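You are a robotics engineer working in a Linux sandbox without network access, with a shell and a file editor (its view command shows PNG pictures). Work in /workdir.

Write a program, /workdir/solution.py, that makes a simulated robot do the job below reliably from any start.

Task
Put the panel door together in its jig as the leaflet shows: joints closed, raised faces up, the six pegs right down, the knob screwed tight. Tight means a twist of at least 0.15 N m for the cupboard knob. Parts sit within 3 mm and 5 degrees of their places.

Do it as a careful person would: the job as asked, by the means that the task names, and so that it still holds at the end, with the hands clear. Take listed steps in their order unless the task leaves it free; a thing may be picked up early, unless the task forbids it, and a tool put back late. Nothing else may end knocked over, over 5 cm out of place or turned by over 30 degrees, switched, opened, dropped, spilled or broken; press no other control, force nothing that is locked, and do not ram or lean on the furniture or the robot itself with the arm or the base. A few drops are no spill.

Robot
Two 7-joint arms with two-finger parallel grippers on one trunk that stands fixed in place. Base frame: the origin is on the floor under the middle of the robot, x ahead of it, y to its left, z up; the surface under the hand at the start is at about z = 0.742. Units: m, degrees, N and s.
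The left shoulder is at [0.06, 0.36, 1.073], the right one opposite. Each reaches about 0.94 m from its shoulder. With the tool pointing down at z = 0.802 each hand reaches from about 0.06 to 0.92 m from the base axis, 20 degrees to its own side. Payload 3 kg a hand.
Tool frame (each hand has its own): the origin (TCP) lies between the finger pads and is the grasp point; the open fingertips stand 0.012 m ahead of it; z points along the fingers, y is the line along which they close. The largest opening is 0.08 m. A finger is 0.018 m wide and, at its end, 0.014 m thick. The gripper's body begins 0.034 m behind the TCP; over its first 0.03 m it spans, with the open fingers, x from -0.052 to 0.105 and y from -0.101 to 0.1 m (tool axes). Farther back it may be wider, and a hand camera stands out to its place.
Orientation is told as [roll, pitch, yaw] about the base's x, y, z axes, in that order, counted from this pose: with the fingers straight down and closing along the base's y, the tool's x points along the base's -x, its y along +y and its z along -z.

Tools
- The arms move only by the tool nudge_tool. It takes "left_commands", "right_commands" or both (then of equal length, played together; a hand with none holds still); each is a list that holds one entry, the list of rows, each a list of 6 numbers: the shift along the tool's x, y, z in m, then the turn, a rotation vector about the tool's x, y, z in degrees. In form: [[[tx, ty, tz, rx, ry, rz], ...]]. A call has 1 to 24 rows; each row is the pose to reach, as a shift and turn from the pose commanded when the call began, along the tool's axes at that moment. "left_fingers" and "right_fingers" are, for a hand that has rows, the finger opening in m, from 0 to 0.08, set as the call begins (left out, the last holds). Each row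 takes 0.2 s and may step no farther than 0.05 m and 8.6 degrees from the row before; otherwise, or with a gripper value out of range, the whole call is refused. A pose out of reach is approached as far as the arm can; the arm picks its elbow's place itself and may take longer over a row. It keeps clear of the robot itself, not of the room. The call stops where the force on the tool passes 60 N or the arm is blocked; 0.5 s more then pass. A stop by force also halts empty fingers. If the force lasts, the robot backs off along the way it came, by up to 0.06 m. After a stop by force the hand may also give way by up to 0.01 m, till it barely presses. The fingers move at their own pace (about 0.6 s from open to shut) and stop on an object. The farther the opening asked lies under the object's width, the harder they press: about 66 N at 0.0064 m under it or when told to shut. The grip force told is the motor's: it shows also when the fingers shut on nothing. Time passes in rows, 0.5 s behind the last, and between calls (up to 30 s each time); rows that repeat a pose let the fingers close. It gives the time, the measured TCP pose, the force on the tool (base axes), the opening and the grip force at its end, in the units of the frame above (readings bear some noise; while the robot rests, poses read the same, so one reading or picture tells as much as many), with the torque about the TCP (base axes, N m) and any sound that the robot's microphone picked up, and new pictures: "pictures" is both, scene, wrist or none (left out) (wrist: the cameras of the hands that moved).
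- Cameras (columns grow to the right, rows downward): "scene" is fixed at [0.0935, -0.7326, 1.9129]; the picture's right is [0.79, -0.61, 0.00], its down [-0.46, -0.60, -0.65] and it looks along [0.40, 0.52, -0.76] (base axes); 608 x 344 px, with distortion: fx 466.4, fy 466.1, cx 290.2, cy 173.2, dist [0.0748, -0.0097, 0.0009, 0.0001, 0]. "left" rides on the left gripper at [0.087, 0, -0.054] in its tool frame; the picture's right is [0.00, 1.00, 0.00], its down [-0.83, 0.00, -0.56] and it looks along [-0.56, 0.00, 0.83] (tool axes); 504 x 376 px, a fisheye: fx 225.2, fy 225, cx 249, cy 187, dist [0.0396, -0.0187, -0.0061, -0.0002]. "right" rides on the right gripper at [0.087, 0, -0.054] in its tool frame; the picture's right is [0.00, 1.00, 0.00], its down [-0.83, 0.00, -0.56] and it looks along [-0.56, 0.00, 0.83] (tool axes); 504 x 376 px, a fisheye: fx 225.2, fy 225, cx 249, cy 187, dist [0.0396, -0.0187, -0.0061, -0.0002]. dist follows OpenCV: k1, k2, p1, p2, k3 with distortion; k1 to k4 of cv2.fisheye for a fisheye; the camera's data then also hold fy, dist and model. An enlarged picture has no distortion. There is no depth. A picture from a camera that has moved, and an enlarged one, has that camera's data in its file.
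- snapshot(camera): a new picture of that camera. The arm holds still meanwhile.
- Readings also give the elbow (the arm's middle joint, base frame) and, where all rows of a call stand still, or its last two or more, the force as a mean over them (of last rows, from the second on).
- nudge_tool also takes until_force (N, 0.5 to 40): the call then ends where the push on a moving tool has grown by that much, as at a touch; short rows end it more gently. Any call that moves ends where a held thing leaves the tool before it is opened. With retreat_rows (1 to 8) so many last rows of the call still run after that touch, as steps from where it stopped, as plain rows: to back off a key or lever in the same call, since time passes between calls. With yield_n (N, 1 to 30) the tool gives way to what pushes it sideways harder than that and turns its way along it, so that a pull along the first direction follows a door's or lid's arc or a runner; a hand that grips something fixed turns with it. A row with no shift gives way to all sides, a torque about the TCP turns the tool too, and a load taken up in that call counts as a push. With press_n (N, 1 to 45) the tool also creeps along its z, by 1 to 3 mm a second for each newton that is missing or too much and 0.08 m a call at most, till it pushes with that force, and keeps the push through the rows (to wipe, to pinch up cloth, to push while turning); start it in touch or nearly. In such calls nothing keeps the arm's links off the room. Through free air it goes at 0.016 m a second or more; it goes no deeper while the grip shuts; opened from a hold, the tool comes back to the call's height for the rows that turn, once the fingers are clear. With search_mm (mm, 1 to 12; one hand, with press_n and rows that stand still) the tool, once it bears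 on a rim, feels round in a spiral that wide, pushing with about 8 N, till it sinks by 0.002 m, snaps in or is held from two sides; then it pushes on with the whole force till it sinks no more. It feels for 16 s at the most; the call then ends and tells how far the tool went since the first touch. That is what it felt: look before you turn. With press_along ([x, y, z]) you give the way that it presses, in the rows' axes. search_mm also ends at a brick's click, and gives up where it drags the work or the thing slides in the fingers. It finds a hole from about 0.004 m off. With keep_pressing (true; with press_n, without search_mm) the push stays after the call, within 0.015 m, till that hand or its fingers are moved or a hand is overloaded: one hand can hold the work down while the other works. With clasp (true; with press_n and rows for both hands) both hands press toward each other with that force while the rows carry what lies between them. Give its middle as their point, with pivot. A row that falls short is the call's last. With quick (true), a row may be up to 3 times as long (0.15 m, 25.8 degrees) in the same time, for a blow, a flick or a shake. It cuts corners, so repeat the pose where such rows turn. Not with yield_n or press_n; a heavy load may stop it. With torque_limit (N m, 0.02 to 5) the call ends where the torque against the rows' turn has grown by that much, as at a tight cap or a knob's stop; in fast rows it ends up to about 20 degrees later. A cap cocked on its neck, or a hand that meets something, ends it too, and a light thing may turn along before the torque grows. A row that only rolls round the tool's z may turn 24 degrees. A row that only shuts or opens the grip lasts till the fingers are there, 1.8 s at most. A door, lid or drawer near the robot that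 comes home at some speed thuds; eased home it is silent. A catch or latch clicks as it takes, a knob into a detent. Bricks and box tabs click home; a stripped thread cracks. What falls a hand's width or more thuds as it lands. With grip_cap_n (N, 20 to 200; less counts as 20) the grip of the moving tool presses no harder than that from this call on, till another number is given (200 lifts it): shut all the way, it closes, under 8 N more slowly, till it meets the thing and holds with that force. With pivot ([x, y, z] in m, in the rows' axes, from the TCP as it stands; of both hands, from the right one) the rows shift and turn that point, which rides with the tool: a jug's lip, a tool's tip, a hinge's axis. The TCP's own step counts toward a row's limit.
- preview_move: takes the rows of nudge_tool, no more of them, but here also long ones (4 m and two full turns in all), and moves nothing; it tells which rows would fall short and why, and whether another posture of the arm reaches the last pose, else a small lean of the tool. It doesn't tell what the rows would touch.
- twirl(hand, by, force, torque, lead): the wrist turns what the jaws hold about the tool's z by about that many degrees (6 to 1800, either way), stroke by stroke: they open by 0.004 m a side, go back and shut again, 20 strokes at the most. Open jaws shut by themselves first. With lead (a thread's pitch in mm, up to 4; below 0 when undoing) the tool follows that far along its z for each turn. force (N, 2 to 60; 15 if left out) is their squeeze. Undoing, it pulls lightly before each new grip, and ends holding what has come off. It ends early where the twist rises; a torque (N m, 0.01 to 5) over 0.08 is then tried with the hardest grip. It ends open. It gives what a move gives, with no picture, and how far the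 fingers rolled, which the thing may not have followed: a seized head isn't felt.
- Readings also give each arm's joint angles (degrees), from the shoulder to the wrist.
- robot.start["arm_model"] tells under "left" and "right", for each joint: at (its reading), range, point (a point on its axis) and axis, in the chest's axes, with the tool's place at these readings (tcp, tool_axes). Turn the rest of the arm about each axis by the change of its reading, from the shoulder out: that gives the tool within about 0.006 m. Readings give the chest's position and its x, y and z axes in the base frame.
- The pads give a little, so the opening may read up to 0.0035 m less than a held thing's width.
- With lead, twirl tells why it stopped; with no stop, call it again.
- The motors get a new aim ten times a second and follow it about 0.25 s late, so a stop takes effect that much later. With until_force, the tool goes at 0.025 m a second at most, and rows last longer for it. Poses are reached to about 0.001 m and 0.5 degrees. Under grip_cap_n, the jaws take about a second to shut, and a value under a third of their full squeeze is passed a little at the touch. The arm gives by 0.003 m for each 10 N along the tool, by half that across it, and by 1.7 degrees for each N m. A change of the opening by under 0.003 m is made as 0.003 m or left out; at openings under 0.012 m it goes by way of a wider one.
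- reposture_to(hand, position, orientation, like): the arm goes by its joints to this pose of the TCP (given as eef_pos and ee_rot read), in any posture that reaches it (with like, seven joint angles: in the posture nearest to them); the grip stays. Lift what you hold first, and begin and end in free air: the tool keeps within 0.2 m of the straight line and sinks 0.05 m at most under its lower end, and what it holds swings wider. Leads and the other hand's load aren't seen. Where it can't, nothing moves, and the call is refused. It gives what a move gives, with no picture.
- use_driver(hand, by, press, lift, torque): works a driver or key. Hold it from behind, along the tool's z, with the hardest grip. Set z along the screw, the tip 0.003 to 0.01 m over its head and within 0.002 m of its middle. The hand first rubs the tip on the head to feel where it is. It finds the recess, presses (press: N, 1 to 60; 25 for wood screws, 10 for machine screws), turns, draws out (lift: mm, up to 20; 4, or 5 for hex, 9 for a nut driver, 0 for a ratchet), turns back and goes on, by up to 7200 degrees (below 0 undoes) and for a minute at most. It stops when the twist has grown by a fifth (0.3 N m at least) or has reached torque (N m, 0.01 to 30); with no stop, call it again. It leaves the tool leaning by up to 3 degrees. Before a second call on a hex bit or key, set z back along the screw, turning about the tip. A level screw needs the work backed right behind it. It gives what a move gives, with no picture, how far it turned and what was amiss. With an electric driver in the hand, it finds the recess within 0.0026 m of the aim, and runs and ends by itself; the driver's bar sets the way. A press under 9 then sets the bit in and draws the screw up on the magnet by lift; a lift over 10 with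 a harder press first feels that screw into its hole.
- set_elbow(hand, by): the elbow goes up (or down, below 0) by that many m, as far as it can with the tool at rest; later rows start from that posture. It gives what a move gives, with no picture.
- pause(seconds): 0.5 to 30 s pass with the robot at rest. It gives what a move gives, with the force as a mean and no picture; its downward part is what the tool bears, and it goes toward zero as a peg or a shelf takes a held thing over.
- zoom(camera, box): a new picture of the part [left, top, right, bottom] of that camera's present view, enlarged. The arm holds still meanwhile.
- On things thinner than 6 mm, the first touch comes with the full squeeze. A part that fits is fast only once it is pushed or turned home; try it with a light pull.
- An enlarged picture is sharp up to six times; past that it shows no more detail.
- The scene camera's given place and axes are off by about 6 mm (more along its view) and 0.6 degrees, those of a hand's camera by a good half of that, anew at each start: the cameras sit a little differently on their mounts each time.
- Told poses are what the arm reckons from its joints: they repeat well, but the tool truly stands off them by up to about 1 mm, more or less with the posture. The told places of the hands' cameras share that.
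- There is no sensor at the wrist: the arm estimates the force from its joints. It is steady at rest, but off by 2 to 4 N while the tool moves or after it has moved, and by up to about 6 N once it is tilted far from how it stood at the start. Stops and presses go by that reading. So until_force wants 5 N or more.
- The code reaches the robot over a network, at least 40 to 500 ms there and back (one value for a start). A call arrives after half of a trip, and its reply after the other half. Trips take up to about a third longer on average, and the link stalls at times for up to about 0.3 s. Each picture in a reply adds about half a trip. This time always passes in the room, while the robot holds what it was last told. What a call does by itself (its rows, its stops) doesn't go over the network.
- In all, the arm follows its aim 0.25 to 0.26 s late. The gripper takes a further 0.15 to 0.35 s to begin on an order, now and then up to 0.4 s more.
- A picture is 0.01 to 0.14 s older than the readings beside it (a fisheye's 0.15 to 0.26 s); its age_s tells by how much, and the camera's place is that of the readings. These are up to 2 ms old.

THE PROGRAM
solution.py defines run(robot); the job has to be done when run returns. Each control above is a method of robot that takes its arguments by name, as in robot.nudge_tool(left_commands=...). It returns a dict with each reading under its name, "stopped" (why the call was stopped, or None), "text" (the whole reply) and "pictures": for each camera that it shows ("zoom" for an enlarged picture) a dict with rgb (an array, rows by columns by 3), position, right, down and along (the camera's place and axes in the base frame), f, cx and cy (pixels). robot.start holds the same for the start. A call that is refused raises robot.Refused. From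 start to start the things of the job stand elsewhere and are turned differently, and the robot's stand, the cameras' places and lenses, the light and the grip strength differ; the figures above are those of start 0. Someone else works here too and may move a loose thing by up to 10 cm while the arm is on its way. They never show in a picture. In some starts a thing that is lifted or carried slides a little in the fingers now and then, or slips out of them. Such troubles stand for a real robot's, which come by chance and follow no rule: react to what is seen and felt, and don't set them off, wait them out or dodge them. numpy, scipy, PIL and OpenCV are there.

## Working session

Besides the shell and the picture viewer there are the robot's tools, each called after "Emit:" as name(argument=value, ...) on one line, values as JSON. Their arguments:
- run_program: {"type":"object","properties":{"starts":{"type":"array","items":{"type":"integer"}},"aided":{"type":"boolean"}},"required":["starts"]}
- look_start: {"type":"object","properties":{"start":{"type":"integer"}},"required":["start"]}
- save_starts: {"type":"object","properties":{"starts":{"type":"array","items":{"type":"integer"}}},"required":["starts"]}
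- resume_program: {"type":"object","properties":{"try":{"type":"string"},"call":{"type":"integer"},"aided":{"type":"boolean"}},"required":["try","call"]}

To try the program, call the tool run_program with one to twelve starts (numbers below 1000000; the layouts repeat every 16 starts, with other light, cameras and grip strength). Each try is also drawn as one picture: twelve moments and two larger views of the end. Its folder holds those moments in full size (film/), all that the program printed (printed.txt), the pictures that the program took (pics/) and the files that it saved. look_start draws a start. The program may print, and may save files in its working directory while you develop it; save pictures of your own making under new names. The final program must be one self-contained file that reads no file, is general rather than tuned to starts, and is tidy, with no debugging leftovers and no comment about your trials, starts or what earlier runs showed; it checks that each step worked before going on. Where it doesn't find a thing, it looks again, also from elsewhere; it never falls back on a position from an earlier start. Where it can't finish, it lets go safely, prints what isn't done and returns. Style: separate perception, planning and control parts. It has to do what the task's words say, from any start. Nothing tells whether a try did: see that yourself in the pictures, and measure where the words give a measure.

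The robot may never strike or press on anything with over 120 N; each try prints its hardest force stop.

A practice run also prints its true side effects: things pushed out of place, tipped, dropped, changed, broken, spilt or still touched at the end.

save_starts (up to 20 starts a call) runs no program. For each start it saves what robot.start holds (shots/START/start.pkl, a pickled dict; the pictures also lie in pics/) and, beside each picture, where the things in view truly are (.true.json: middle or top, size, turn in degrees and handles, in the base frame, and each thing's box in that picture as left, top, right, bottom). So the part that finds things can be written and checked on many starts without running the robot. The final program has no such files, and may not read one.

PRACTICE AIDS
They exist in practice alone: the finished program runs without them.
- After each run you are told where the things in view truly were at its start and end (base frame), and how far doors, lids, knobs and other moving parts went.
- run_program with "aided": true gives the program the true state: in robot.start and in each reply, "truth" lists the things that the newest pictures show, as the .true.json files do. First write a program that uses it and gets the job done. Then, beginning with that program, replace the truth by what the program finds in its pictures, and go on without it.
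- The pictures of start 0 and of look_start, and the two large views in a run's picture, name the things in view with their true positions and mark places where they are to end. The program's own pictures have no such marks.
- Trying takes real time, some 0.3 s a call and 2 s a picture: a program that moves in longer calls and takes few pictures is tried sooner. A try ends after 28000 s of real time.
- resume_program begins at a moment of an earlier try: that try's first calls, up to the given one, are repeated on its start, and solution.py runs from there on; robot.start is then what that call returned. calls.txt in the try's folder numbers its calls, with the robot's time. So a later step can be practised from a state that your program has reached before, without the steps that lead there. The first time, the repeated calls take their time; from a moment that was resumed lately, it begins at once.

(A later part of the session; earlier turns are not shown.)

Emit:
run_program(starts=[96,98,99,101,103,104,108,110])

```text
start 96: the program ran to its end; ended at 1234 s after 540 calls; force stops 0; side effects: none; picture: runs/027_start96/film.png
truly, at the start (base frame, m): knob stile middle [0.475, 0.08, 0.769], turned -91.0 degrees; end rail middle [0.652, 0.516, 0.764], turned 83.0 degrees; lock rail middle [0.577, 0.168, 0.764], turned -38.0 degrees; end rail middle [0.539, 0.335, 0.764], turned -116.0 degrees; short raised panel middle [0.719, -0.152, 0.763], turned -91.0 degrees; short raised panel middle [0.59, -0.119, 0.763], turned -47.0 degrees; short muntin middle [0.491, -0.264, 0.764], turned 150.0 degrees; long raised panel middle [0.753, -0.291, 0.763], turned 25.0 degrees; long raised panel middle [0.626, -0.285, 0.763], turned -91.0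 degrees; long muntin middle [0.599, -0.02, 0.764], turned 167.0 degrees; drawbore peg middle [0.705, 0.421, 0.776], turned -91.0 degrees; drawbore peg middle [0.704, 0.379, 0.776], turned -91.0 degrees; drawbore peg middle [0.703, 0.302, 0.774], turned -112.0 degrees; drawbore peg middle [0.772, 0.496, 0.774], turned 20.0 degrees; drawbore peg middle [0.746, 0.378, 0.776], turned -91.0 degrees; drawbore peg middle [0.77, 0.321, 0.774], turned 125.0 degrees
truly, at the end (base frame, m): knob stile middle [0.597, 0.078, 0.769], turned -91.0 degrees; end rail middle [0.671, -0.054, 0.764], turned 89.0 degrees; lock rail middle [0.673, 0.096, 0.764], turned -91.0 degrees; end rail middle [0.675, 0.206, 0.764], turned -91.0 degrees; short raised panel middle [0.639, 0.153, 0.763], turned -90.0 degrees; short raised panel middle [0.71, 0.153, 0.763], turned -91.0 degrees; short muntin middle [0.675, 0.153, 0.764], turned 89.0 degrees; long raised panel middle [0.636, 0.019, 0.763], turned 89.0 degrees; long raised panel middle [0.708, 0.019, 0.763], turned -91.0 degrees; long muntin middle [0.672, 0.019, 0.764], turned -91.0 degrees; drawbore peg middle [0.599, 0.097, 0.774], turned -80.0 degrees; drawbore peg middle [0.597, -0.053, 0.774], turned -79.0 degrees; drawbore peg middle [0.744, -0.055, 0.774], turned -102.0 degrees; drawbore peg middle [0.601, 0.207, 0.774], turned 10.0 degrees; drawbore peg middle [0.749, 0.205, 0.774], turned -101.0 degrees; drawbore peg middle [0.747, 0.095, 0.774], turned 122.0 degrees
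The door is together.
fitted 17 calls 540 sim 1234 real 1356

start 98: the program ran to its end; ended at 461 s after 264 calls; force stops 0; side effects: none; picture: runs/027_start98/film.png
truly, at the start (base frame, m): knob stile middle [0.523, 0.207, 0.77], turned -83.0 degrees; end rail middle [0.527, 0.659, 0.763], turned 58.0 degrees; lock rail middle [0.539, 0.504, 0.765], turned -90.0 degrees; end rail middle [0.635, 0.396, 0.765], turned 105.0 degrees; short raised panel middle [0.795, 0.01, 0.764], turned -83.0 degrees; short raised panel middle [0.69, 0.109, 0.764], turned 116.0 degrees; short muntin middle [0.647, 0.271, 0.765], turned -113.0 degrees; long raised panel middle [0.861, -0.08, 0.764], turned 21.0 degrees; long raised panel middle [0.721, -0.134, 0.764], turned -83.0 degrees; long muntin middle [0.694, -0.037, 0.765], turned -166.0 degrees; drawbore peg middle [0.705, 0.576, 0.777], turned -83.0 degrees; drawbore peg middle [0.71, 0.534, 0.777], turned -83.0 degrees; drawbore peg middle [0.74, 0.46, 0.775], turned -107.0 degrees; drawbore peg middle [0.737, 0.668, 0.775], turned 130.0 degrees; drawbore peg middle [0.752, 0.539, 0.777], turned -83.0 degrees; drawbore peg middle [0.757, 0.498, 0.777], turned -83.0 degrees
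truly, at the end (base frame, m): knob stile middle [0.523, 0.207, 0.77], turned -83.0 degrees; end rail middle [0.527, 0.659, 0.763], turned 59.0 degrees; lock rail middle [0.717, 0.251, 0.765], turned -83.0 degrees; end rail middle [0.704, 0.36, 0.765], turned -83.0 degrees; short raised panel middle [0.795, 0.01, 0.764], turned -83.0 degrees; short raised panel middle [0.69, 0.109, 0.764], turned 116.0 degrees; short muntin middle [0.592, -0.007, 0.765], turned -128.0 degrees; long raised panel middle [0.861, -0.08, 0.764], turned 21.0 degrees; long raised panel middle [0.722, -0.134, 0.764], turned -83.0 degrees; long muntin middle [0.694, -0.037, 0.765], turned -166.0 degrees; drawbore peg middle [0.705, 0.576, 0.777], turned -83.0 degrees; drawbore peg middle [0.71, 0.534, 0.777], turned -83.0 degrees; drawbore peg middle [0.74, 0.46, 0.775], turned -107.0 degrees; drawbore peg middle [0.737, 0.668, 0.775], turned 130.0 degrees; drawbore peg middle [0.752, 0.539, 0.777], turned -83.0 degrees; drawbore peg middle [0.757, 0.498, 0.777], turned -83.0 degrees
Stopped because the lock rail did not go home. Parts not fitted: 1 x lock rail, 1 x end rail, 2 x short panel, 2 x long panel, 1 x short muntin, 1 x long muntin, 1 x knob stile, 6 x peg, 1 x knob
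fitted 1 calls 264 sim 461 real 757

start 99: the program ran to its end; ended at 415 s after 303 calls; force stops 0; side effects: none; picture: runs/027_start99/film.png
truly, at the start (base frame, m): knob stile middle [0.564, 0.082, 0.766], turned -91.0 degrees; end rail middle [0.663, 0.407, 0.761], turned 67.0 degrees; lock rail middle [0.618, 0.292, 0.761], turned -85.0 degrees; end rail middle [0.736, 0.11, 0.761], turned 150.0 degrees; short raised panel middle [0.806, -0.151, 0.76], turned -91.0 degrees; short raised panel middle [0.665, -0.161, 0.76], turned 148.0 degrees; short muntin middle [0.75, -0.045, 0.761], turned 177.0 degrees; long raised panel middle [0.859, -0.351, 0.76], turned 130.0 degrees; long raised panel middle [0.714, -0.283, 0.76], turned -91.0 degrees; long muntin middle [0.572, -0.212, 0.761], turned -79.0 degrees; drawbore peg middle [0.769, 0.427, 0.771], turned 11.0 degrees; drawbore peg middle [0.794, 0.38, 0.773], turned -91.0 degrees; drawbore peg middle [0.793, 0.338, 0.773], turned -91.0 degrees; drawbore peg middle [0.816, 0.468, 0.771], turned -35.0 degrees; drawbore peg middle [0.871, 0.364, 0.771], turned 102.0 degrees; drawbore peg middle [0.835, 0.338, 0.773], turned -91.0 degrees
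truly, at the end (base frame, m): knob stile middle [0.564, 0.082, 0.766], turned -91.0 degrees; end rail middle [0.759, -0.052, 0.761], turned 89.0 degrees; lock rail middle [0.762, 0.098, 0.761], turned -91.0 degrees; end rail middle [0.764, 0.208, 0.761], turned -91.0 degrees; short raised panel middle [0.806, -0.151, 0.76], turned -91.0 degrees; short raised panel middle [0.665, -0.161, 0.76], turned 148.0 degrees; short muntin middle [0.603, -0.337, 0.761], turned 179.0 degrees; long raised panel middle [0.859, -0.351, 0.76], turned 130.0 degrees; long raised panel middle [0.714, -0.283, 0.76], turned -91.0 degrees; long muntin middle [0.572, -0.212, 0.761], turned -79.0 degrees; drawbore peg middle [0.769, 0.427, 0.771], turned 11.0 degrees; drawbore peg middle [0.794, 0.38, 0.773], turned -91.0 degrees; drawbore peg middle [0.793, 0.338, 0.773], turned -91.0 degrees; drawbore peg middle [0.816, 0.468, 0.771], turned -35.0 degrees; drawbore peg middle [0.871, 0.364, 0.771], turned 102.0 degrees; drawbore peg middle [0.835, 0.338, 0.773], turned -91.0 degrees
Stopped because the end rail did not go home. Parts not fitted: 1 x end rail, 2 x short panel, 2 x long panel, 1 x short muntin, 1 x long muntin, 1 x knob stile, 6 x peg, 1 x knob
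fitted 2 calls 303 sim 415 real 671

start 101: the program ran to its end; ended at 1133 s after 584 calls; force stops 0; side effects: none; picture: runs/027_start101/film.png
truly, at the start (base frame, m): knob stile middle [0.463, 0.037, 0.764], turned -91.0 degrees; end rail middle [0.567, 0.45, 0.759], turned 86.0 degrees; lock rail middle [0.558, 0.336, 0.759], turned -91.0 degrees; end rail middle [0.542, 0.251, 0.759], turned -78.0 degrees; short raised panel middle [0.707, -0.193, 0.758], turned -91.0 degrees; short raised panel middle [0.607, -0.147, 0.758], turned 12.0 degrees; short muntin middle [0.616, 0.041, 0.759], turned -152.0 degrees; long raised panel middle [0.706, -0.327, 0.758], turned -91.0 degrees; long raised panel middle [0.633, -0.348, 0.758], turned -90.0 degrees; long muntin middle [0.501, -0.363, 0.759], turned 54.0 degrees; drawbore peg middle [0.657, 0.407, 0.769], turned 62.0 degrees; drawbore peg middle [0.69, 0.338, 0.771], turned -91.0 degrees; drawbore peg middle [0.687, 0.247, 0.769], turned -94.0 degrees; drawbore peg middle [0.72, 0.44, 0.769], turned -69.0 degrees; drawbore peg middle [0.732, 0.337, 0.771], turned -91.0 degrees; drawbore peg middle [0.731, 0.295, 0.771], turned -91.0 degrees
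truly, at the end (base frame, m): knob stile middle [0.584, 0.036, 0.764], turned -91.0 degrees; end rail middle [0.659, -0.096, 0.759], turned 89.0 degrees; lock rail middle [0.66, 0.054, 0.759], turned -91.0 degrees; end rail middle [0.661, 0.164, 0.759], turned -91.0 degrees; short raised panel middle [0.626, 0.111, 0.758], turned -91.0 degrees; short raised panel middle [0.697, 0.111, 0.758], turned 89.0 degrees; short muntin middle [0.661, 0.111, 0.759], turned 89.0 degrees; long raised panel middle [0.623, -0.023, 0.758], turned -90.0 degrees; long raised panel middle [0.695, -0.023, 0.758], turned -91.0 degrees; long muntin middle [0.659, -0.023, 0.759], turned 89.0 degrees; drawbore peg middle [0.586, 0.055, 0.77], turned 56.0 degrees; drawbore peg middle [0.584, -0.095, 0.769], turned -79.0 degrees; drawbore peg middle [0.732, -0.096, 0.77], turned -102.0 degrees; drawbore peg middle [0.587, 0.165, 0.769], turned -57.0 degrees; drawbore peg middle [0.735, 0.164, 0.769], turned -100.0 degrees; drawbore peg middle [0.734, 0.054, 0.769], turned -101.0 degrees
The door is together.
fitted 17 calls 584 sim 1133 real 1371

start 103: the program ran to its end; ended at 2338 s after 1158 calls; force stops 0; side effects: none; picture: runs/027_start103/film.png
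truly, at the start (base frame, m): knob stile middle [0.513, -0.029, 0.76], turned -76.0 degrees; end rail middle [0.748, 0.428, 0.755], turned 60.0 degrees; lock rail middle [0.56, 0.307, 0.755], turned -91.0 degrees; end rail middle [0.559, 0.235, 0.755], turned 89.0 degrees; short raised panel middle [0.708, -0.223, 0.754], turned -91.0 degrees; short raised panel middle [0.618, -0.222, 0.754], turned -91.0 degrees; short muntin middle [0.648, 0.031, 0.755], turned -100.0 degrees; long raised panel middle [0.761, -0.364, 0.754], turned -78.0 degrees; long raised panel middle [0.629, -0.4, 0.754], turned 91.0 degrees; long muntin middle [0.479, -0.407, 0.755], turned -33.0 degrees; drawbore peg middle [0.692, 0.35, 0.767], turned -91.0 degrees; drawbore peg middle [0.692, 0.308, 0.767], turned -91.0 degrees; drawbore peg middle [0.646, 0.168, 0.765], turned 123.0 degrees; drawbore peg middle [0.734, 0.349, 0.767], turned -91.0 degrees; drawbore peg middle [0.734, 0.307, 0.767], turned -91.0 degrees; drawbore peg middle [0.756, 0.225, 0.765], turned -12.0 degrees
truly, at the end (base frame, m): knob stile middle [0.585, 0.005, 0.76], turned -91.0 degrees; end rail middle [0.66, -0.126, 0.755], turned 89.0 degrees; lock rail middle [0.662, 0.024, 0.755], turned -91.0 degrees; end rail middle [0.663, 0.135, 0.755], turned -90.0 degrees; short raised panel middle [0.627, 0.082, 0.754], turned -91.0 degrees; short raised panel middle [0.699, 0.082, 0.754], turned -91.0 degrees; short muntin middle [0.663, 0.082, 0.755], turned -91.0 degrees; long raised panel middle [0.625, -0.052, 0.754], turned -91.0 degrees; long raised panel middle [0.697, -0.053, 0.754], turned 89.0 degrees; long muntin middle [0.661, -0.052, 0.755], turned -91.0 degrees; drawbore peg middle [0.587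, 0.025, 0.765], turned -105.0 degrees; drawbore peg middle [0.586, -0.125, 0.765], turned -92.0 degrees; drawbore peg middle [0.735, 0.024, 0.765], turned 123.0 degrees; drawbore peg middle [0.589, 0.135, 0.765], turned -81.0 degrees; drawbore peg middle [0.737, 0.134, 0.765], turned -92.0 degrees; drawbore peg middle [0.734, -0.126, 0.765], turned -44.0 degrees
Stopped because the peg cannot be got at. Parts not fitted: 1 x peg, 1 x knob
fitted 15 calls 1158 sim 2338 real 3088

start 104: the program ran to its end; ended at 1053 s after 592 calls; force stops 0; side effects: none; picture: runs/027_start104/film.png
truly, at the start (base frame, m): knob stile middle [0.508, 0.058, 0.773], turned -96.0 degrees; end rail middle [0.463, 0.498, 0.768], turned -25.0 degrees; lock rail middle [0.53, 0.374, 0.768], turned -87.0 degrees; end rail middle [0.641, 0.164, 0.768], turned 24.0 degrees; short raised panel middle [0.709, -0.146, 0.767], turned -87.0 degrees; short raised panel middle [0.614, -0.171, 0.767], turned -176.0 degrees; short muntin middle [0.616, 0.021, 0.768], turned 31.0 degrees; long raised panel middle [0.719, -0.303, 0.767], turned 100.0 degrees; long raised panel middle [0.635, -0.36, 0.767], turned -92.0 degrees; long muntin middle [0.498, -0.324, 0.768], turned 123.0 degrees; drawbore peg middle [0.66, 0.425, 0.78], turned -87.0 degrees; drawbore peg middle [0.662, 0.383, 0.78], turned -87.0 degrees; drawbore peg middle [0.664, 0.341, 0.78], turned -87.0 degrees; drawbore peg middle [0.693, 0.518, 0.778], turned 37.0 degrees; drawbore peg middle [0.704, 0.385, 0.78], turned -87.0 degrees; drawbore peg middle [0.706, 0.343, 0.78], turned -87.0 degrees
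truly, at the end (base frame, m): knob stile middle [0.573, 0.076, 0.773], turned -87.0 degrees; end rail middle [0.655, -0.051, 0.768], turned 93.0 degrees; lock rail middle [0.648, 0.099, 0.768], turned -87.0 degrees; end rail middle [0.643, 0.209, 0.768], turned -87.0 degrees; short raised panel middle [0.611, 0.154, 0.767], turned -87.0 degrees; short raised panel middle [0.682, 0.158, 0.767], turned -87.0 degrees; short muntin middle [0.646, 0.156, 0.768], turned -87.0 degrees; long raised panel middle [0.688, 0.024, 0.767], turned 93.0 degrees; long raised panel middle [0.617, 0.02, 0.767], turned -87.0 degrees; long muntin middle [0.652, 0.022, 0.768], turned 93.0 degrees; drawbore peg middle [0.574, 0.096, 0.778], turned -76.0 degrees; drawbore peg middle [0.581, -0.054, 0.778], turned -76.0 degrees; drawbore peg middle [0.722, 0.103, 0.778], turned -84.0 degrees; drawbore peg middle [0.569, 0.206, 0.778], turned 36.0 degrees; drawbore peg middle [0.717, 0.213, 0.778], turned -77.0 degrees; drawbore peg middle [0.729, -0.047, 0.778], turned -76.0 degrees
The door is together.
fitted 17 calls 592 sim 1053 real 1439

start 108: the program ran to its end; ended at 1266 s after 675 calls; force stops 0; side effects: none; picture: runs/027_start108/film.png
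truly, at the start (base frame, m): knob stile middle [0.505, -0.002, 0.768], turned -95.0 degrees; end rail middle [0.705, 0.536, 0.76], turned -80.0 degrees; lock rail middle [0.617, 0.389, 0.763], turned -93.0 degrees; end rail middle [0.598, 0.297, 0.763], turned -80.0 degrees; short raised panel middle [0.772, -0.151, 0.762], turned -82.0 degrees; short raised panel middle [0.65, -0.126, 0.762], turned 122.0 degrees; short muntin middle [0.667, 0.15, 0.763], turned -151.0 degrees; long raised panel middle [0.771, -0.371, 0.759], turned -170.0 degrees; long raised panel middle [0.719, -0.248, 0.762], turned 0.0 degrees; long muntin middle [0.67, -0.008, 0.763], turned 7.0 degrees; drawbore peg middle [0.751, 0.428, 0.775], turned -93.0 degrees; drawbore peg middle [0.749, 0.386, 0.775], turned -93.0 degrees; drawbore peg middle [0.72, 0.266, 0.773], turned 102.0 degrees; drawbore peg middle [0.79, 0.451, 0.773], turned -164.0 degrees; drawbore peg middle [0.791, 0.384, 0.775], turned -93.0 degrees; drawbore peg middle [0.789, 0.342, 0.775], turned -93.0 degrees
truly, at the end (base frame, m): knob stile middle [0.633, 0.089, 0.768], turned -93.0 degrees; end rail middle [0.703, -0.045, 0.763], turned 87.0 degrees; lock rail middle [0.71, 0.105, 0.763], turned -93.0 degrees; end rail middle [0.715, 0.215, 0.763], turned -93.0 degrees; short raised panel middle [0.676, 0.164, 0.762], turned -93.0 degrees; short raised panel middle [0.747, 0.16, 0.762], turned 87.0 degrees; short muntin middle [0.712, 0.162, 0.763], turned 87.0 degrees; long raised panel middle [0.67, 0.03, 0.762], turned -93.0 degrees; long raised panel middle [0.741, 0.027, 0.762], turned 87.0 degrees; long muntin middle [0.705, 0.029, 0.763], turned 87.0 degrees; drawbore peg middle [0.636, 0.109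, 0.773], turned -104.0 degrees; drawbore peg middle [0.629, -0.041, 0.773], turned -81.0 degrees; drawbore peg middle [0.777, -0.049, 0.774], turned 54.0 degrees; drawbore peg middle [0.641, 0.219, 0.774], turned -171.0 degrees; drawbore peg middle [0.788, 0.211, 0.773], turned -98.0 degrees; drawbore peg middle [0.783, 0.101, 0.773], turned -102.0 degrees
The door is together.
fitted 17 calls 675 sim 1266 real 1623

start 110: the program ran to its end; ended at 1121 s after 610 calls; force stops 0; side effects: none; picture: runs/027_start110/film.png
truly, at the start (base frame, m): knob stile middle [0.398, 0.117, 0.773], turned -97.0 degrees; end rail middle [0.468, 0.397, 0.768], turned 4.0 degrees; lock rail middle [0.572, 0.534, 0.768], turned -91.0 degrees; end rail middle [0.558, 0.236, 0.768], turned -91.0 degrees; short raised panel middle [0.617, -0.138, 0.767], turned -97.0 degrees; short raised panel middle [0.544, -0.015, 0.767], turned -61.0 degrees; short muntin middle [0.499, -0.136, 0.768], turned 106.0 degrees; long raised panel middle [0.602, -0.271, 0.767], turned -97.0 degrees; long raised panel middle [0.512, -0.261, 0.767], turned -97.0 degrees; long muntin middle [0.374, -0.169, 0.768], turned -109.0 degrees; drawbore peg middle [0.628, 0.446, 0.778], turned 61.0 degrees; drawbore peg middle [0.656, 0.392, 0.78], turned -97.0 degrees; drawbore peg middle [0.612, 0.341, 0.778], turned 71.0 degrees; drawbore peg middle [0.717, 0.499, 0.778], turned -78.0 degrees; drawbore peg middle [0.698, 0.387, 0.78], turned -97.0 degrees; drawbore peg middle [0.693, 0.345, 0.78], turned -97.0 degrees
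truly, at the end (base frame, m): knob stile middle [0.519, 0.102, 0.773], turned -97.0 degrees; end rail middle [0.579, -0.035, 0.768], turned 83.0 degrees; lock rail middle [0.597, 0.114, 0.768], turned -97.0 degrees; end rail middle [0.609, 0.223, 0.768], turned -97.0 degrees; short raised panel middle [0.639, 0.166, 0.767], turned -97.0 degrees; short raised panel middle [0.568, 0.175, 0.767], turned -97.0 degrees; short muntin middle [0.604, 0.171, 0.768], turned 83.0 degrees; long raised panel middle [0.553, 0.042, 0.767], turned -97.0 degrees; long raised panel middle [0.624, 0.033, 0.767], turned -97.0 degrees; long muntin middle [0.588, 0.038, 0.768], turned -97.0 degrees; drawbore peg middle [0.523, 0.122, 0.778], turned 50.0 degrees; drawbore peg middle [0.506, -0.027, 0.778], turned -108.0 degrees; drawbore peg middle [0.652, -0.044, 0.778], turned 72.0 degrees; drawbore peg middle [0.536, 0.232, 0.778], turned -85.0 degrees; drawbore peg middle [0.683, 0.215, 0.778], turned -105.0 degrees; drawbore peg middle [0.67, 0.105, 0.778], turned -104.0 degrees
The door is together.
fitted 17 calls 610 sim 1121 real 1279
```

```bash
cd /workdir && for s in 96 101 104 108 110 103; do echo == $s; grep -E "PRACTICE|SETBACK|DOOR|passed its" runs/027_start$s/log.txt | cut -c1-120; done; grep -n "LINE_UP lock" runs/027_start98/log.txt | head -1;  grep -A42 -m1 "LINE_UP lock" runs/027_start98/log.txt | grep -v joints | cut -c1-140
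```

```text
== 96
[280 582s] PRACTICE DROP short panel 0 13 [  -8.  -228.    42.2]
[284 588s] SETBACK the short panel slipped out of the fingers
[523 1197s] DOOR gap, rack [ 3.4 -1.4]
[538 1225s] DOOR gap, rack [0.1 0.1]
== 101
[119 206s] PRACTICE DROP short muntin 5 9 [-120.1  159.4   41.9]
[123 212s] SETBACK the short muntin slipped out of the fingers
[260 428s] SETBACK the long panel was not where it had been
[566 1101s] DOOR gap, rack [ 3.6 -2. ]
[581 1125s] DOOR gap, rack [0.4 0.1]
== 104
[101 153s] SETBACK the fingers met something beside the end rail
[186 273s] PRACTICE DROP end rail 34 37 [ -90.5 -130.    42.5]
[191 284s] SETBACK the end rail slipped out of the fingers
[375 591s] PRACTICE DROP knob stile 0 4 [-226.2    0.3   26.7]
[379 596s] SETBACK the knob stile slipped out of the fingers
[575 1026s] DOOR gap, rack [ 1.9 -2. ]
[590 1047s] DOOR gap, rack [-0.4 -0. ]
== 108
[92 146s] PRACTICE DROP short muntin 6 13 [-175.6  248.2   41.6]
[96 152s] SETBACK the short muntin slipped out of the fingers
[656 1236s] DOOR gap, rack [ 7.9 -3.9]
[673 1259s] DOOR gap, rack [0.3 1. ]
== 110
[138 230s] SETBACK the fingers met something beside the short panel
[160 266s] PRACTICE DROP short panel 1 13 [-159.7 -100.4   42. ]
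[164 272s] SETBACK the short panel slipped out of the fingers
[367 630s] PRACTICE DROP knob stile 0 4 [-225.5    0.4   26.6]
[371 637s] SETBACK the knob stile slipped out of the fingers
[505 820s] PRACTICE DROP peg 3 12 [-16.5 353.1  36.1]
[509 826s] SETBACK the peg slipped out of the fingers
[592 1090s] DOOR gap, rack [1.7 1.8]
[607 1114s] DOOR gap, rack [ 0. -0.]
== 103
[255 469s] PRACTICE DROP short muntin 10 17 [-150.5  114.5   41.7]
[259 477s] SETBACK the short muntin slipped out of the fingers
[279 504s] PRACTICE DROP short muntin 3 4 [-162.    77.1   26.9]
[283 510s] SETBACK the short muntin slipped out of the fingers
[514 910s] PRACTICE DROP peg 9 10 [-133.4  130.    36. ]
[518 916s] SETBACK the peg slipped out of the fingers
[695 1272s] SETBACK the peg was not where it had been
[785 1466s] SETBACK the peg was not where it had been
[878 1686s] SETBACK the peg was not where it had been
[973 1913s] SETBACK the peg was not where it had been
[1064 2128s] SETBACK the peg was not where it had been
[1155 2300s] SETBACK the peg was not where it had been
[1156 2332s] SETBACK the peg cannot be got at
53:[124 240s] LINE_UP lock rail@[-206.2  293.6    2.4] yaw -6.0 tilt 1 s0.76 ->(-58,20)
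[124 240s] LINE_UP lock rail@[-206.2  293.6    2.4] yaw -6.0 tilt 1 s0.76 ->(-58,20)
[124 240s]    plan ('left', [0.0, 0.0, 17.0], 'lean', 0, 'open', 58, 'goal', [-90.0, 20.0, 0.0])
[127 245s]    refit lock rail@[-206.7  293.6    2.4] yaw -6.1 tilt 1 s0.75 moved [-0.4 -0.   0. ] [ 0. -0. -0.]
[129 250s]    feel False left [-0.5 -0.1 -0.8] F [ 2.4 -0.7 -0.6]
[133 259s]    feel True left [-0.3  0.4 -4. ] F [ 0.3  0.7 -0.8]
[138 265s]    refit hinge stile@[19.8  3.1  0. ] yaw 0.1 tilt 0 s0.56 moved [1.8 3.1 0. ] [0.  0.  0.1]
[138 265s]    refit end rail@[-60.2 129.6   0. ] yaw 0.1 tilt 0 s0.72 moved [-1.7 -2.1  0. ] [ 0.   0.  -0.2]
[138 265s]    refit short panel@[  -7.8 -233.9    0. ] yaw 0.1 tilt 0 s0.89 moved [ 0.1 -6.1  0. ] [ 0.   0.  -0.2]
[138 265s]    refit short panel@[-102.7 -121.5    0. ] yaw 19.3 tilt 0 s0.78 moved [-1.5 -4.3  0. ] [ 0.  0. -0.]
[138 265s]    refit long muntin@[-115.2 -267.8    0. ] yaw -82.5 tilt 0 s0.67 moved [-1.  -5.7  0. ] [ 0.   0.  -0.2]
[138 265s]    refit knob@[-193.8 -134.5    0. ] yaw -6.5 tilt 0 s0.76 moved [-2.7 -2.1  0. ] [0. 0. 0.]
[138 265s]    refit short muntin@[-214.4 -225.5    0. ] yaw -44.5 tilt 0 s0.72 moved [-2.4 -5.5  0. ] [0.  0.  0.5]
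[138 265s]    refit lock rail@[-91.6  17.2   0. ] yaw -0.4 tilt 0 s0.59 moved [-1.6 -2.8  0. ] [ 0.   0.  -0.4]
[138 265s] LINE_UP lock rail@[-91.6  17.2   0. ] yaw -0.4 tilt 0 s0.59 ->(-58,20)
[138 265s]    plan ('left', [0.0, 0.0, 17.0], 'lean', 0, 'open', 58, 'goal', [-90.0, 20.0, 0.0])
[141 269s]    refit lock rail@[-91.4  17.1   0. ] yaw -0.4 tilt 0 s0.49 moved [ 0.3 -0.1  0. ] [ 0.  0. -0.]
[143 274s]    feel False left [ 0.  -0.3  0.3] F [ 1.4 -0.6  0. ]
[147 283s]    feel True left [ 0.   0.3 -0.8] F [ 0.8 -0.7  0.2]
[152 289s]    refit lock rail@[-90.2  20.3   0. ] yaw 0.2 tilt 0 s0.61 moved [-0.2  0.3  0. ] [0.  0.  0.2]
[152 289s] PUSH_HOME lock rail@[-90.2  20.3   0. ] yaw 0.2 tilt 0 s0.61 ->(-58,20)
[155 296s]    feel False left [-0.7 -0.8  0.1] F [ 0.7 -1.1  0.4]
[156 298s]    feel True left [23.5 -0.2  0. ] F [ 1.6  0.8 -0.6]
[157 300s]    feel True left [ 5.1  0.4 -0.2] F [-0.4 -0.3 -1.5]
[158 301s]    feel True left [ 5.1 -0.  -0.3] F [ 0.2  0.2 -1. ]
[163 307s]    refit lock rail@[-60.1  18.7   0. ] yaw -0.4 tilt 0 s0.74 moved [ 0.5 -1.6  0. ] [ 0.   0.  -0.6]
[163 307s] SETBACK the lock rail did not go home
[164 309s] FIND AGAIN []
[164 309s] PUSH_HOME lock rail@[-60.1  18.7   0. ] yaw -0.4 tilt 0 s0.74 ->(-58,20)
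[167 315s]    feel False left [ 0.1 -0.6 -0.2] F [-0.4  0.  -0.3]
[168 316s]    feel True left [ 5.2  0.4 -0.7] F [-0.7 -0.2 -0.9]
[169 318s]    feel True left [ 5.1  0.3 -0.1] F [-0.1 -0.6 -1.3]
[170 319s]    feel True left [ 5.1  0.3 -0.1] F [ 0.  -0.4 -1.4]
[175 324s]    refit lock rail@[-60.   18.5   0. ] yaw -0.3 tilt 0 s0.74 moved [ 0.1 -0.1  0. ] [0.  0.  0.1]
[175 324s] SETBACK the lock rail did not go home
[176 327s] FIND AGAIN []
[176 327s] PUSH_HOME lock rail@[-60.   18.5   0. ] yaw -0.3 tilt 0 s0.74 ->(-58,20)
[179 332s]    feel False left [-0.  -0.7 -0.2] F [ 1.4  0.4 -0.4]
[180 334s]    feel True left [ 5.2 -0.1 -0.5] F [-0.1  0.2  0.4]
[181 335s]    feel True left [ 5.2  0.1 -0.1] F [ 0.5 -0.8  0. ]
[182 337s]    feel True left [5.1 0.3 0.3] F [ 0.6 -1.1  0.6]
[187 342s]    refit lock rail@[-60.  18.   0.] yaw 0.0 tilt 0 s0.70 moved [ 0.  -0.5  0. ] [0.  0.  0.4]
[187 342s] SETBACK the lock rail did not go home
[188 344s] FIND AGAIN []
```

```bash
cd /workdir && grep -B60 -m1 "LINE_UP lock" runs/027_start98/log.txt | grep -v joints | cut -c1-140; echo; grep -v joints runs/027_start99/log.txt | grep -v "found\|feel\|plan" | head -42| cut -c1-140
```

```text
[24 43s] calibrated 0.84 [-1.2  1.5  1.9] [0.1, 0.45, -0.36] end rail@[-120.8  174.7    0.6] yaw 8.5 tilt 0 s0.84
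[44 80s] calibrated 0.83 [ 1.1 -0.4  3.1] [0.21, -0.08, -0.15] long panel@[ -96.  -362.9    0.7] yaw -0.1 tilt 0 s0.89
[83 134s] jig 0.58 [778.5 238.4 753. ] 7.0
[83 134s] refined [-0.1  1.4  0.8] [-0.07, 0.18, 0.03]
[83 134s] refined [ 0.8 -1.3  3.9] [0.12, -0.04, 0.04]
[83 134s] jig 0.65 [778.4 237.3 753.3] 6.54
[83 134s] leaflet@[ 69.4  34.2 -12. ] yaw 0.5 tilt 30 s0.57
[83 134s]    found short panel@[  -7.8 -227.9    0. ] yaw 0.3 tilt 0 s0.83 
[83 134s]    found long panel@[ -98.  -362.4    0. ] yaw 0.2 tilt 0 s0.83 
[83 134s]    found short panel@[-101.2 -117.2    0. ] yaw 19.3 tilt 0 s0.80 
[83 134s]    found long muntin@[-114.3 -262.1    0. ] yaw -82.3 tilt 0 s0.76 
[83 134s]    found long panel@[  47.5 -325.     0. ] yaw -75.4 tilt 0 s0.71 
[83 134s]    found end rail@[-122.9  174.6    2.9] yaw 8.8 tilt 0 s0.89 groove?
[83 134s]    found lock rail@[-206.2  293.6    2.4] yaw -6.0 tilt 1 s0.76 
[83 134s]    found end rail@[-200.7  446.6    1.2] yaw 143.2 tilt 12 s0.75 groove?
[83 134s]    found short muntin@[-125.6   49.6    3.2] yaw -29.6 tilt 0 s0.67 
[83 134s]    found knob stile@[-254.7   -0.6    1.2] yaw -0.1 tilt 4 s0.63 
[83 134s]    found knob@[-192.  -130.3    0. ] yaw -6.5 tilt 0 s0.81 
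[83 134s]    found peg@[  9.4 434.5   0. ] yaw -6.5 tilt 0 s0.74 
[83 134s]    found peg@[-11.1 226.9   0. ] yaw -6.5 tilt 0 s0.69 
[83 134s]    found peg@[-32.7 303.9   2. ] yaw -6.5 tilt 0 s0.65 
[83 134s]    found peg@[  9.4 262.2   2. ] yaw -6.5 tilt 0 s0.64 
[83 134s]    found peg@[  9.3 304.2   3.9] yaw -6.5 tilt 0 s0.65 
[83 134s]    found peg@[-32.9 346.    4.2] yaw -6.5 tilt 0 s0.67 
[83 134s] PARK short muntin@[-125.6   49.6    3.2] yaw -29.6 tilt 0 s0.67
[83 134s] MOVE short muntin@[-125.6   49.6    3.2] yaw -29.6 tilt 0 s0.67
[83 134s]    plan ('left', [0.0, 0.0, 17.0], 'lean', 0, 'open', 42, 'goal', [-212.0, -220.0, 0.0])
[87 172s]    refit short muntin@[-125.5   49.3    3.2] yaw -29.4 tilt 0 s0.89 moved [ 0.1 -0.4  0. ] [-0.  -0.   0.2]
[89 177s]    feel False left [-0.5 -0.2  0.7] F [ 2.2 -0.8 -1.4]
[93 186s]    feel True left [-0.2  0.5 -3.9] F [1.3 0.3 0.9]
[95 189s] GROOVE end rail@[-122.9  174.6    2.9] yaw 8.8 tilt 0 s0.89
[98 193s]    refit end rail@[-123.2  175.6    2.9] yaw 8.7 tilt 0 s0.83 moved [-0.3  1.   0. ] [-0.  -0.  -0.1]
[98 193s] LINE_UP end rail@[-123.2  175.6    2.9] yaw -171.3 tilt 0 s0.83 ->(-58,130)
[98 193s]    plan ('left', [0.0, 0.0, 17.0], 'lean', 0, 'open', 50, 'goal', [-90.0, 130.0, 0.0])
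[101 200s]    refit end rail@[-123.1  174.     2.9] yaw -171.2 tilt 0 s0.87 moved [ 0.1 -1.6  0. ] [-0.   0.   0.1]
[103 205s]    feel False left [0.  0.1 0.2] F [ 1.7  0.9 -1.2]
[108 217s]    feel True left [-0.1  0.7 -4.2] F [-0.2  0.3 -0.1]
[113 223s]    refit hinge stile@[18.  0.  0.] yaw 0.0 tilt 0 s0.38 moved [0. 0. 0.] [0. 0. 0.]
[113 223s]    refit knob@[-191.1 -132.4    0. ] yaw -6.5 tilt 0 s0.79 moved [ 0.9 -2.   0. ] [0. 0. 0.]
[113 223s]    refit end rail@[-88.4 130.5   0. ] yaw -0.1 tilt 0 s0.62 moved [1.6 0.5 0. ] [ 0.   0.  -0.1]
[113 223s] PUSH_HOME end rail@[-88.4 130.5   0. ] yaw -0.1 tilt 0 s0.62 ->(-58,130)
[116 230s]    feel False left [-0.2 -0.4 -0.2] F [ 0.5  0.3 -1.5]
[117 233s]    feel True left [ 3.6  0.4 -0.5] F [-0.8 -0.8 -1.6]
[118 234s]    feel True left [ 3.6  0.4 -0.2] F [-0.1 -0.7 -0.4]
[119 235s]    feel True left [ 3.7 -0.   0. ] F [ 0.1 -0.2 -0.5]
[124 240s]    refit hinge stile@[18.  0.  0.] yaw 0.0 tilt 0 s0.38 moved [0. 0. 0.] [0. 0. 0.]
[124 240s]    refit end rail@[-58.5 131.7   0. ] yaw 0.2 tilt 0 s0.68 moved [0.7 1.2 0. ] [0.  0.  0.3]
[124 240s] DONE end rail@[-58.5 131.7   0. ] yaw 0.2 tilt 0 s0.68
[124 240s] LINE_UP lock rail@[-206.2  293.6    2.4] yaw -6.0 tilt 1 s0.76 ->(-58,20)

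[23 29s] calibrated 0.87 [-2.5 -2.3 -2.7] [-0.02, 0.09, -0.04] end rail@[-161.9  328.1   -1.2] yaw 158.1 tilt 0 s0.90
[43 57s] calibrated 0.63 [7.3 6.1 3.3] [-0.23, -0.7, 0.69] short panel@[-160.2 -247.4    0.5] yaw 59.3 tilt 0 s0.94
[82 95s] jig 0.66 [819.8  76.8 751.5] -0.96
[82 95s] refined [-1.3 -2.6 -2.1] [-0.03, -0.25, 0.17]
[82 95s] refined [5.7 3.  6.4] [-0.51, -0.09, 0.04]
[82 95s] jig 0.65 [819.8  77.4 748.4] -1.47
[82 95s] leaflet@[ 74.7  -0.2 -12. ] yaw 0.4 tilt 30 s0.65
[82 95s] LINE_UP end rail@[-85.1  30.    3.3] yaw -118.3 tilt 1 s0.78 ->(-58,130)
[86 131s]    refit end rail@[-84.8  29.6   3.3] yaw -118.4 tilt 1 s0.84 moved [ 0.3 -0.4  0. ] [-0.  -0.  -0.1]
[97 147s]    refit hinge stile@[19.6 -0.6  0. ] yaw 0.4 tilt 0 s0.47 moved [ 1.6 -0.6  0. ] [0.  0.  0.4]
[97 147s]    refit short muntin@[ -66.8 -126.1    0. ] yaw 88.2 tilt 0 s0.71 moved [-0.9 -3.3  0. ] [ 0.   0.  -0.1]
[97 147s]    refit knob@[-205.5 -142.6    0. ] yaw 1.5 tilt 0 s0.80 moved [-1.9 -1.   0. ] [0. 0. 0.]
[97 147s]    refit end rail@[-90.4 132.    0. ] yaw -0.2 tilt 0 s0.80 moved [-0.4  2.   0. ] [ 0.   0.  -0.2]
[97 147s] LINE_UP end rail@[-90.4 132.    0. ] yaw -0.2 tilt 0 s0.80 ->(-58,130)
[100 150s]    refit end rail@[-90.3 132.    0. ] yaw -0.3 tilt 0 s0.65 moved [0. 0. 0.] [ 0.  0. -0.]
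[111 163s]    refit end rail@[-90.3 129.7   0. ] yaw 0.1 tilt 0 s0.73 moved [-0.3 -0.3  0. ] [0.  0.  0.1]
[111 163s] PUSH_HOME end rail@[-90.3 129.7   0. ] yaw 0.1 tilt 0 s0.73 ->(-58,130)
[122 177s]    refit end rail@[-59.4 130.3   0. ] yaw -0.0 tilt 0 s0.67 moved [0.3 0.6 0. ] [ 0.   0.  -0.1]
[122 177s] DONE end rail@[-59.4 130.3   0. ] yaw -0.0 tilt 0 s0.67
[122 177s] LINE_UP lock rail@[-206.4  209.2    2.2] yaw 6.7 tilt 0 s0.81 ->(-58,20)
[125 180s]    refit lock rail@[-207.   211.1    2.2] yaw 6.4 tilt 0 s0.86 moved [-0.6  1.9  0. ] [ 0.  -0.  -0.3]
[136 196s]    refit hinge stile@[18.1  0.8  0. ] yaw -0.0 tilt 0 s0.47 moved [0.1 0.8 0. ] [ 0.  0. -0.]
[136 196s]    refit short panel@[-150.8 -245.1    0. ] yaw 59.6 tilt 0 s0.88 moved [-2.3 -3.6  0. ] [ 0.   0.  -1.2]
[136 196s]    refit lock rail@[-90.   18.7   0. ] yaw -0.1 tilt 0 s0.70 moved [-0.  -1.3  0. ] [ 0.   0.  -0.1]
[136 196s] PUSH_HOME lock rail@[-90.   18.7   0. ] yaw -0.1 tilt 0 s0.70 ->(-58,20)
[147 209s]    refit lock rail@[-59.4  18.7   0. ] yaw -0.1 tilt 0 s0.74 moved [ 0.7 -0.   0. ] [0. 0. 0.]
[147 209s] DONE lock rail@[-59.4  18.7   0. ] yaw -0.1 tilt 0 s0.74
[147 209s] PARK short muntin@[ -66.8 -126.1    0. ] yaw 88.2 tilt 0 s0.71
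[147 209s] MOVE short muntin@[ -66.8 -126.1    0. ] yaw 88.2 tilt 0 s0.71
[151 220s]    refit short panel@[ -11.  -228.6    0. ] yaw 0.1 tilt 0 s0.92 moved [-4.  -1.1  0. ] [ 0.   0.  -0.3]
[151 220s]    refit short panel@[-152.2 -240.5    0. ] yaw 59.2 tilt 0 s0.90 moved [-1.4  4.6  0. ] [ 0.   0.  -0.3]
[151 220s]    refit short muntin@[ -69.4 -122.8    0. ] yaw 88.1 tilt 0 s0.94 moved [-2.6  3.3  0. ] [ 0.   0.  -0.1]
[159 234s] PARK knob@[-205.5 -142.6    0. ] yaw 1.5 tilt 0 s0.80
[159 234s] MOVE knob@[-205.5 -142.6    0. ] yaw 1.5 tilt 0 s0.80
[162 238s]    refit long muntin@[-243.8 -293.9    0. ] yaw 12.8 tilt 0 s0.59 moved [-3.2  1.9  0. ] [ 0.   0.  -0.1]
[162 238s]    refit knob stile@[-258.1    0.3    0. ] yaw 0.0 tilt 0 s0.96 moved [-2.2  2.3  0. ] [ 0.   0.  -0.2]
[162 238s]    refit knob@[-206.  -139.5    0. ] yaw 1.5 tilt 0 s0.85 moved [-0.5  3.1  0. ] [ 0.  0. -0.]
[169 246s]    in hand knob [0.  0.7 0.3] [-0.  0.  0.] 0.95 width 26.6
[173 251s] GROOVE end rail@[-165.2  325.4    2.9] yaw 158.5 tilt 0 s0.90
[177 261s]    refit end rail@[-164.5  326.5    2.9] yaw 157.9 tilt 0 s0.85 moved [0.7 1.1 0. ] [ 0.   0.  -0.6]
[177 261s] LINE_UP end rail@[-164.5  326.5    2.9] yaw 157.9 tilt 0 s0.85 ->(-58,-130)
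[181 267s]    refit end rail@[-164.9  326.2    2.9] yaw 158.1 tilt 0 s0.87 moved [-0.4 -0.3  0. ] [-0.   0.   0.3]
```

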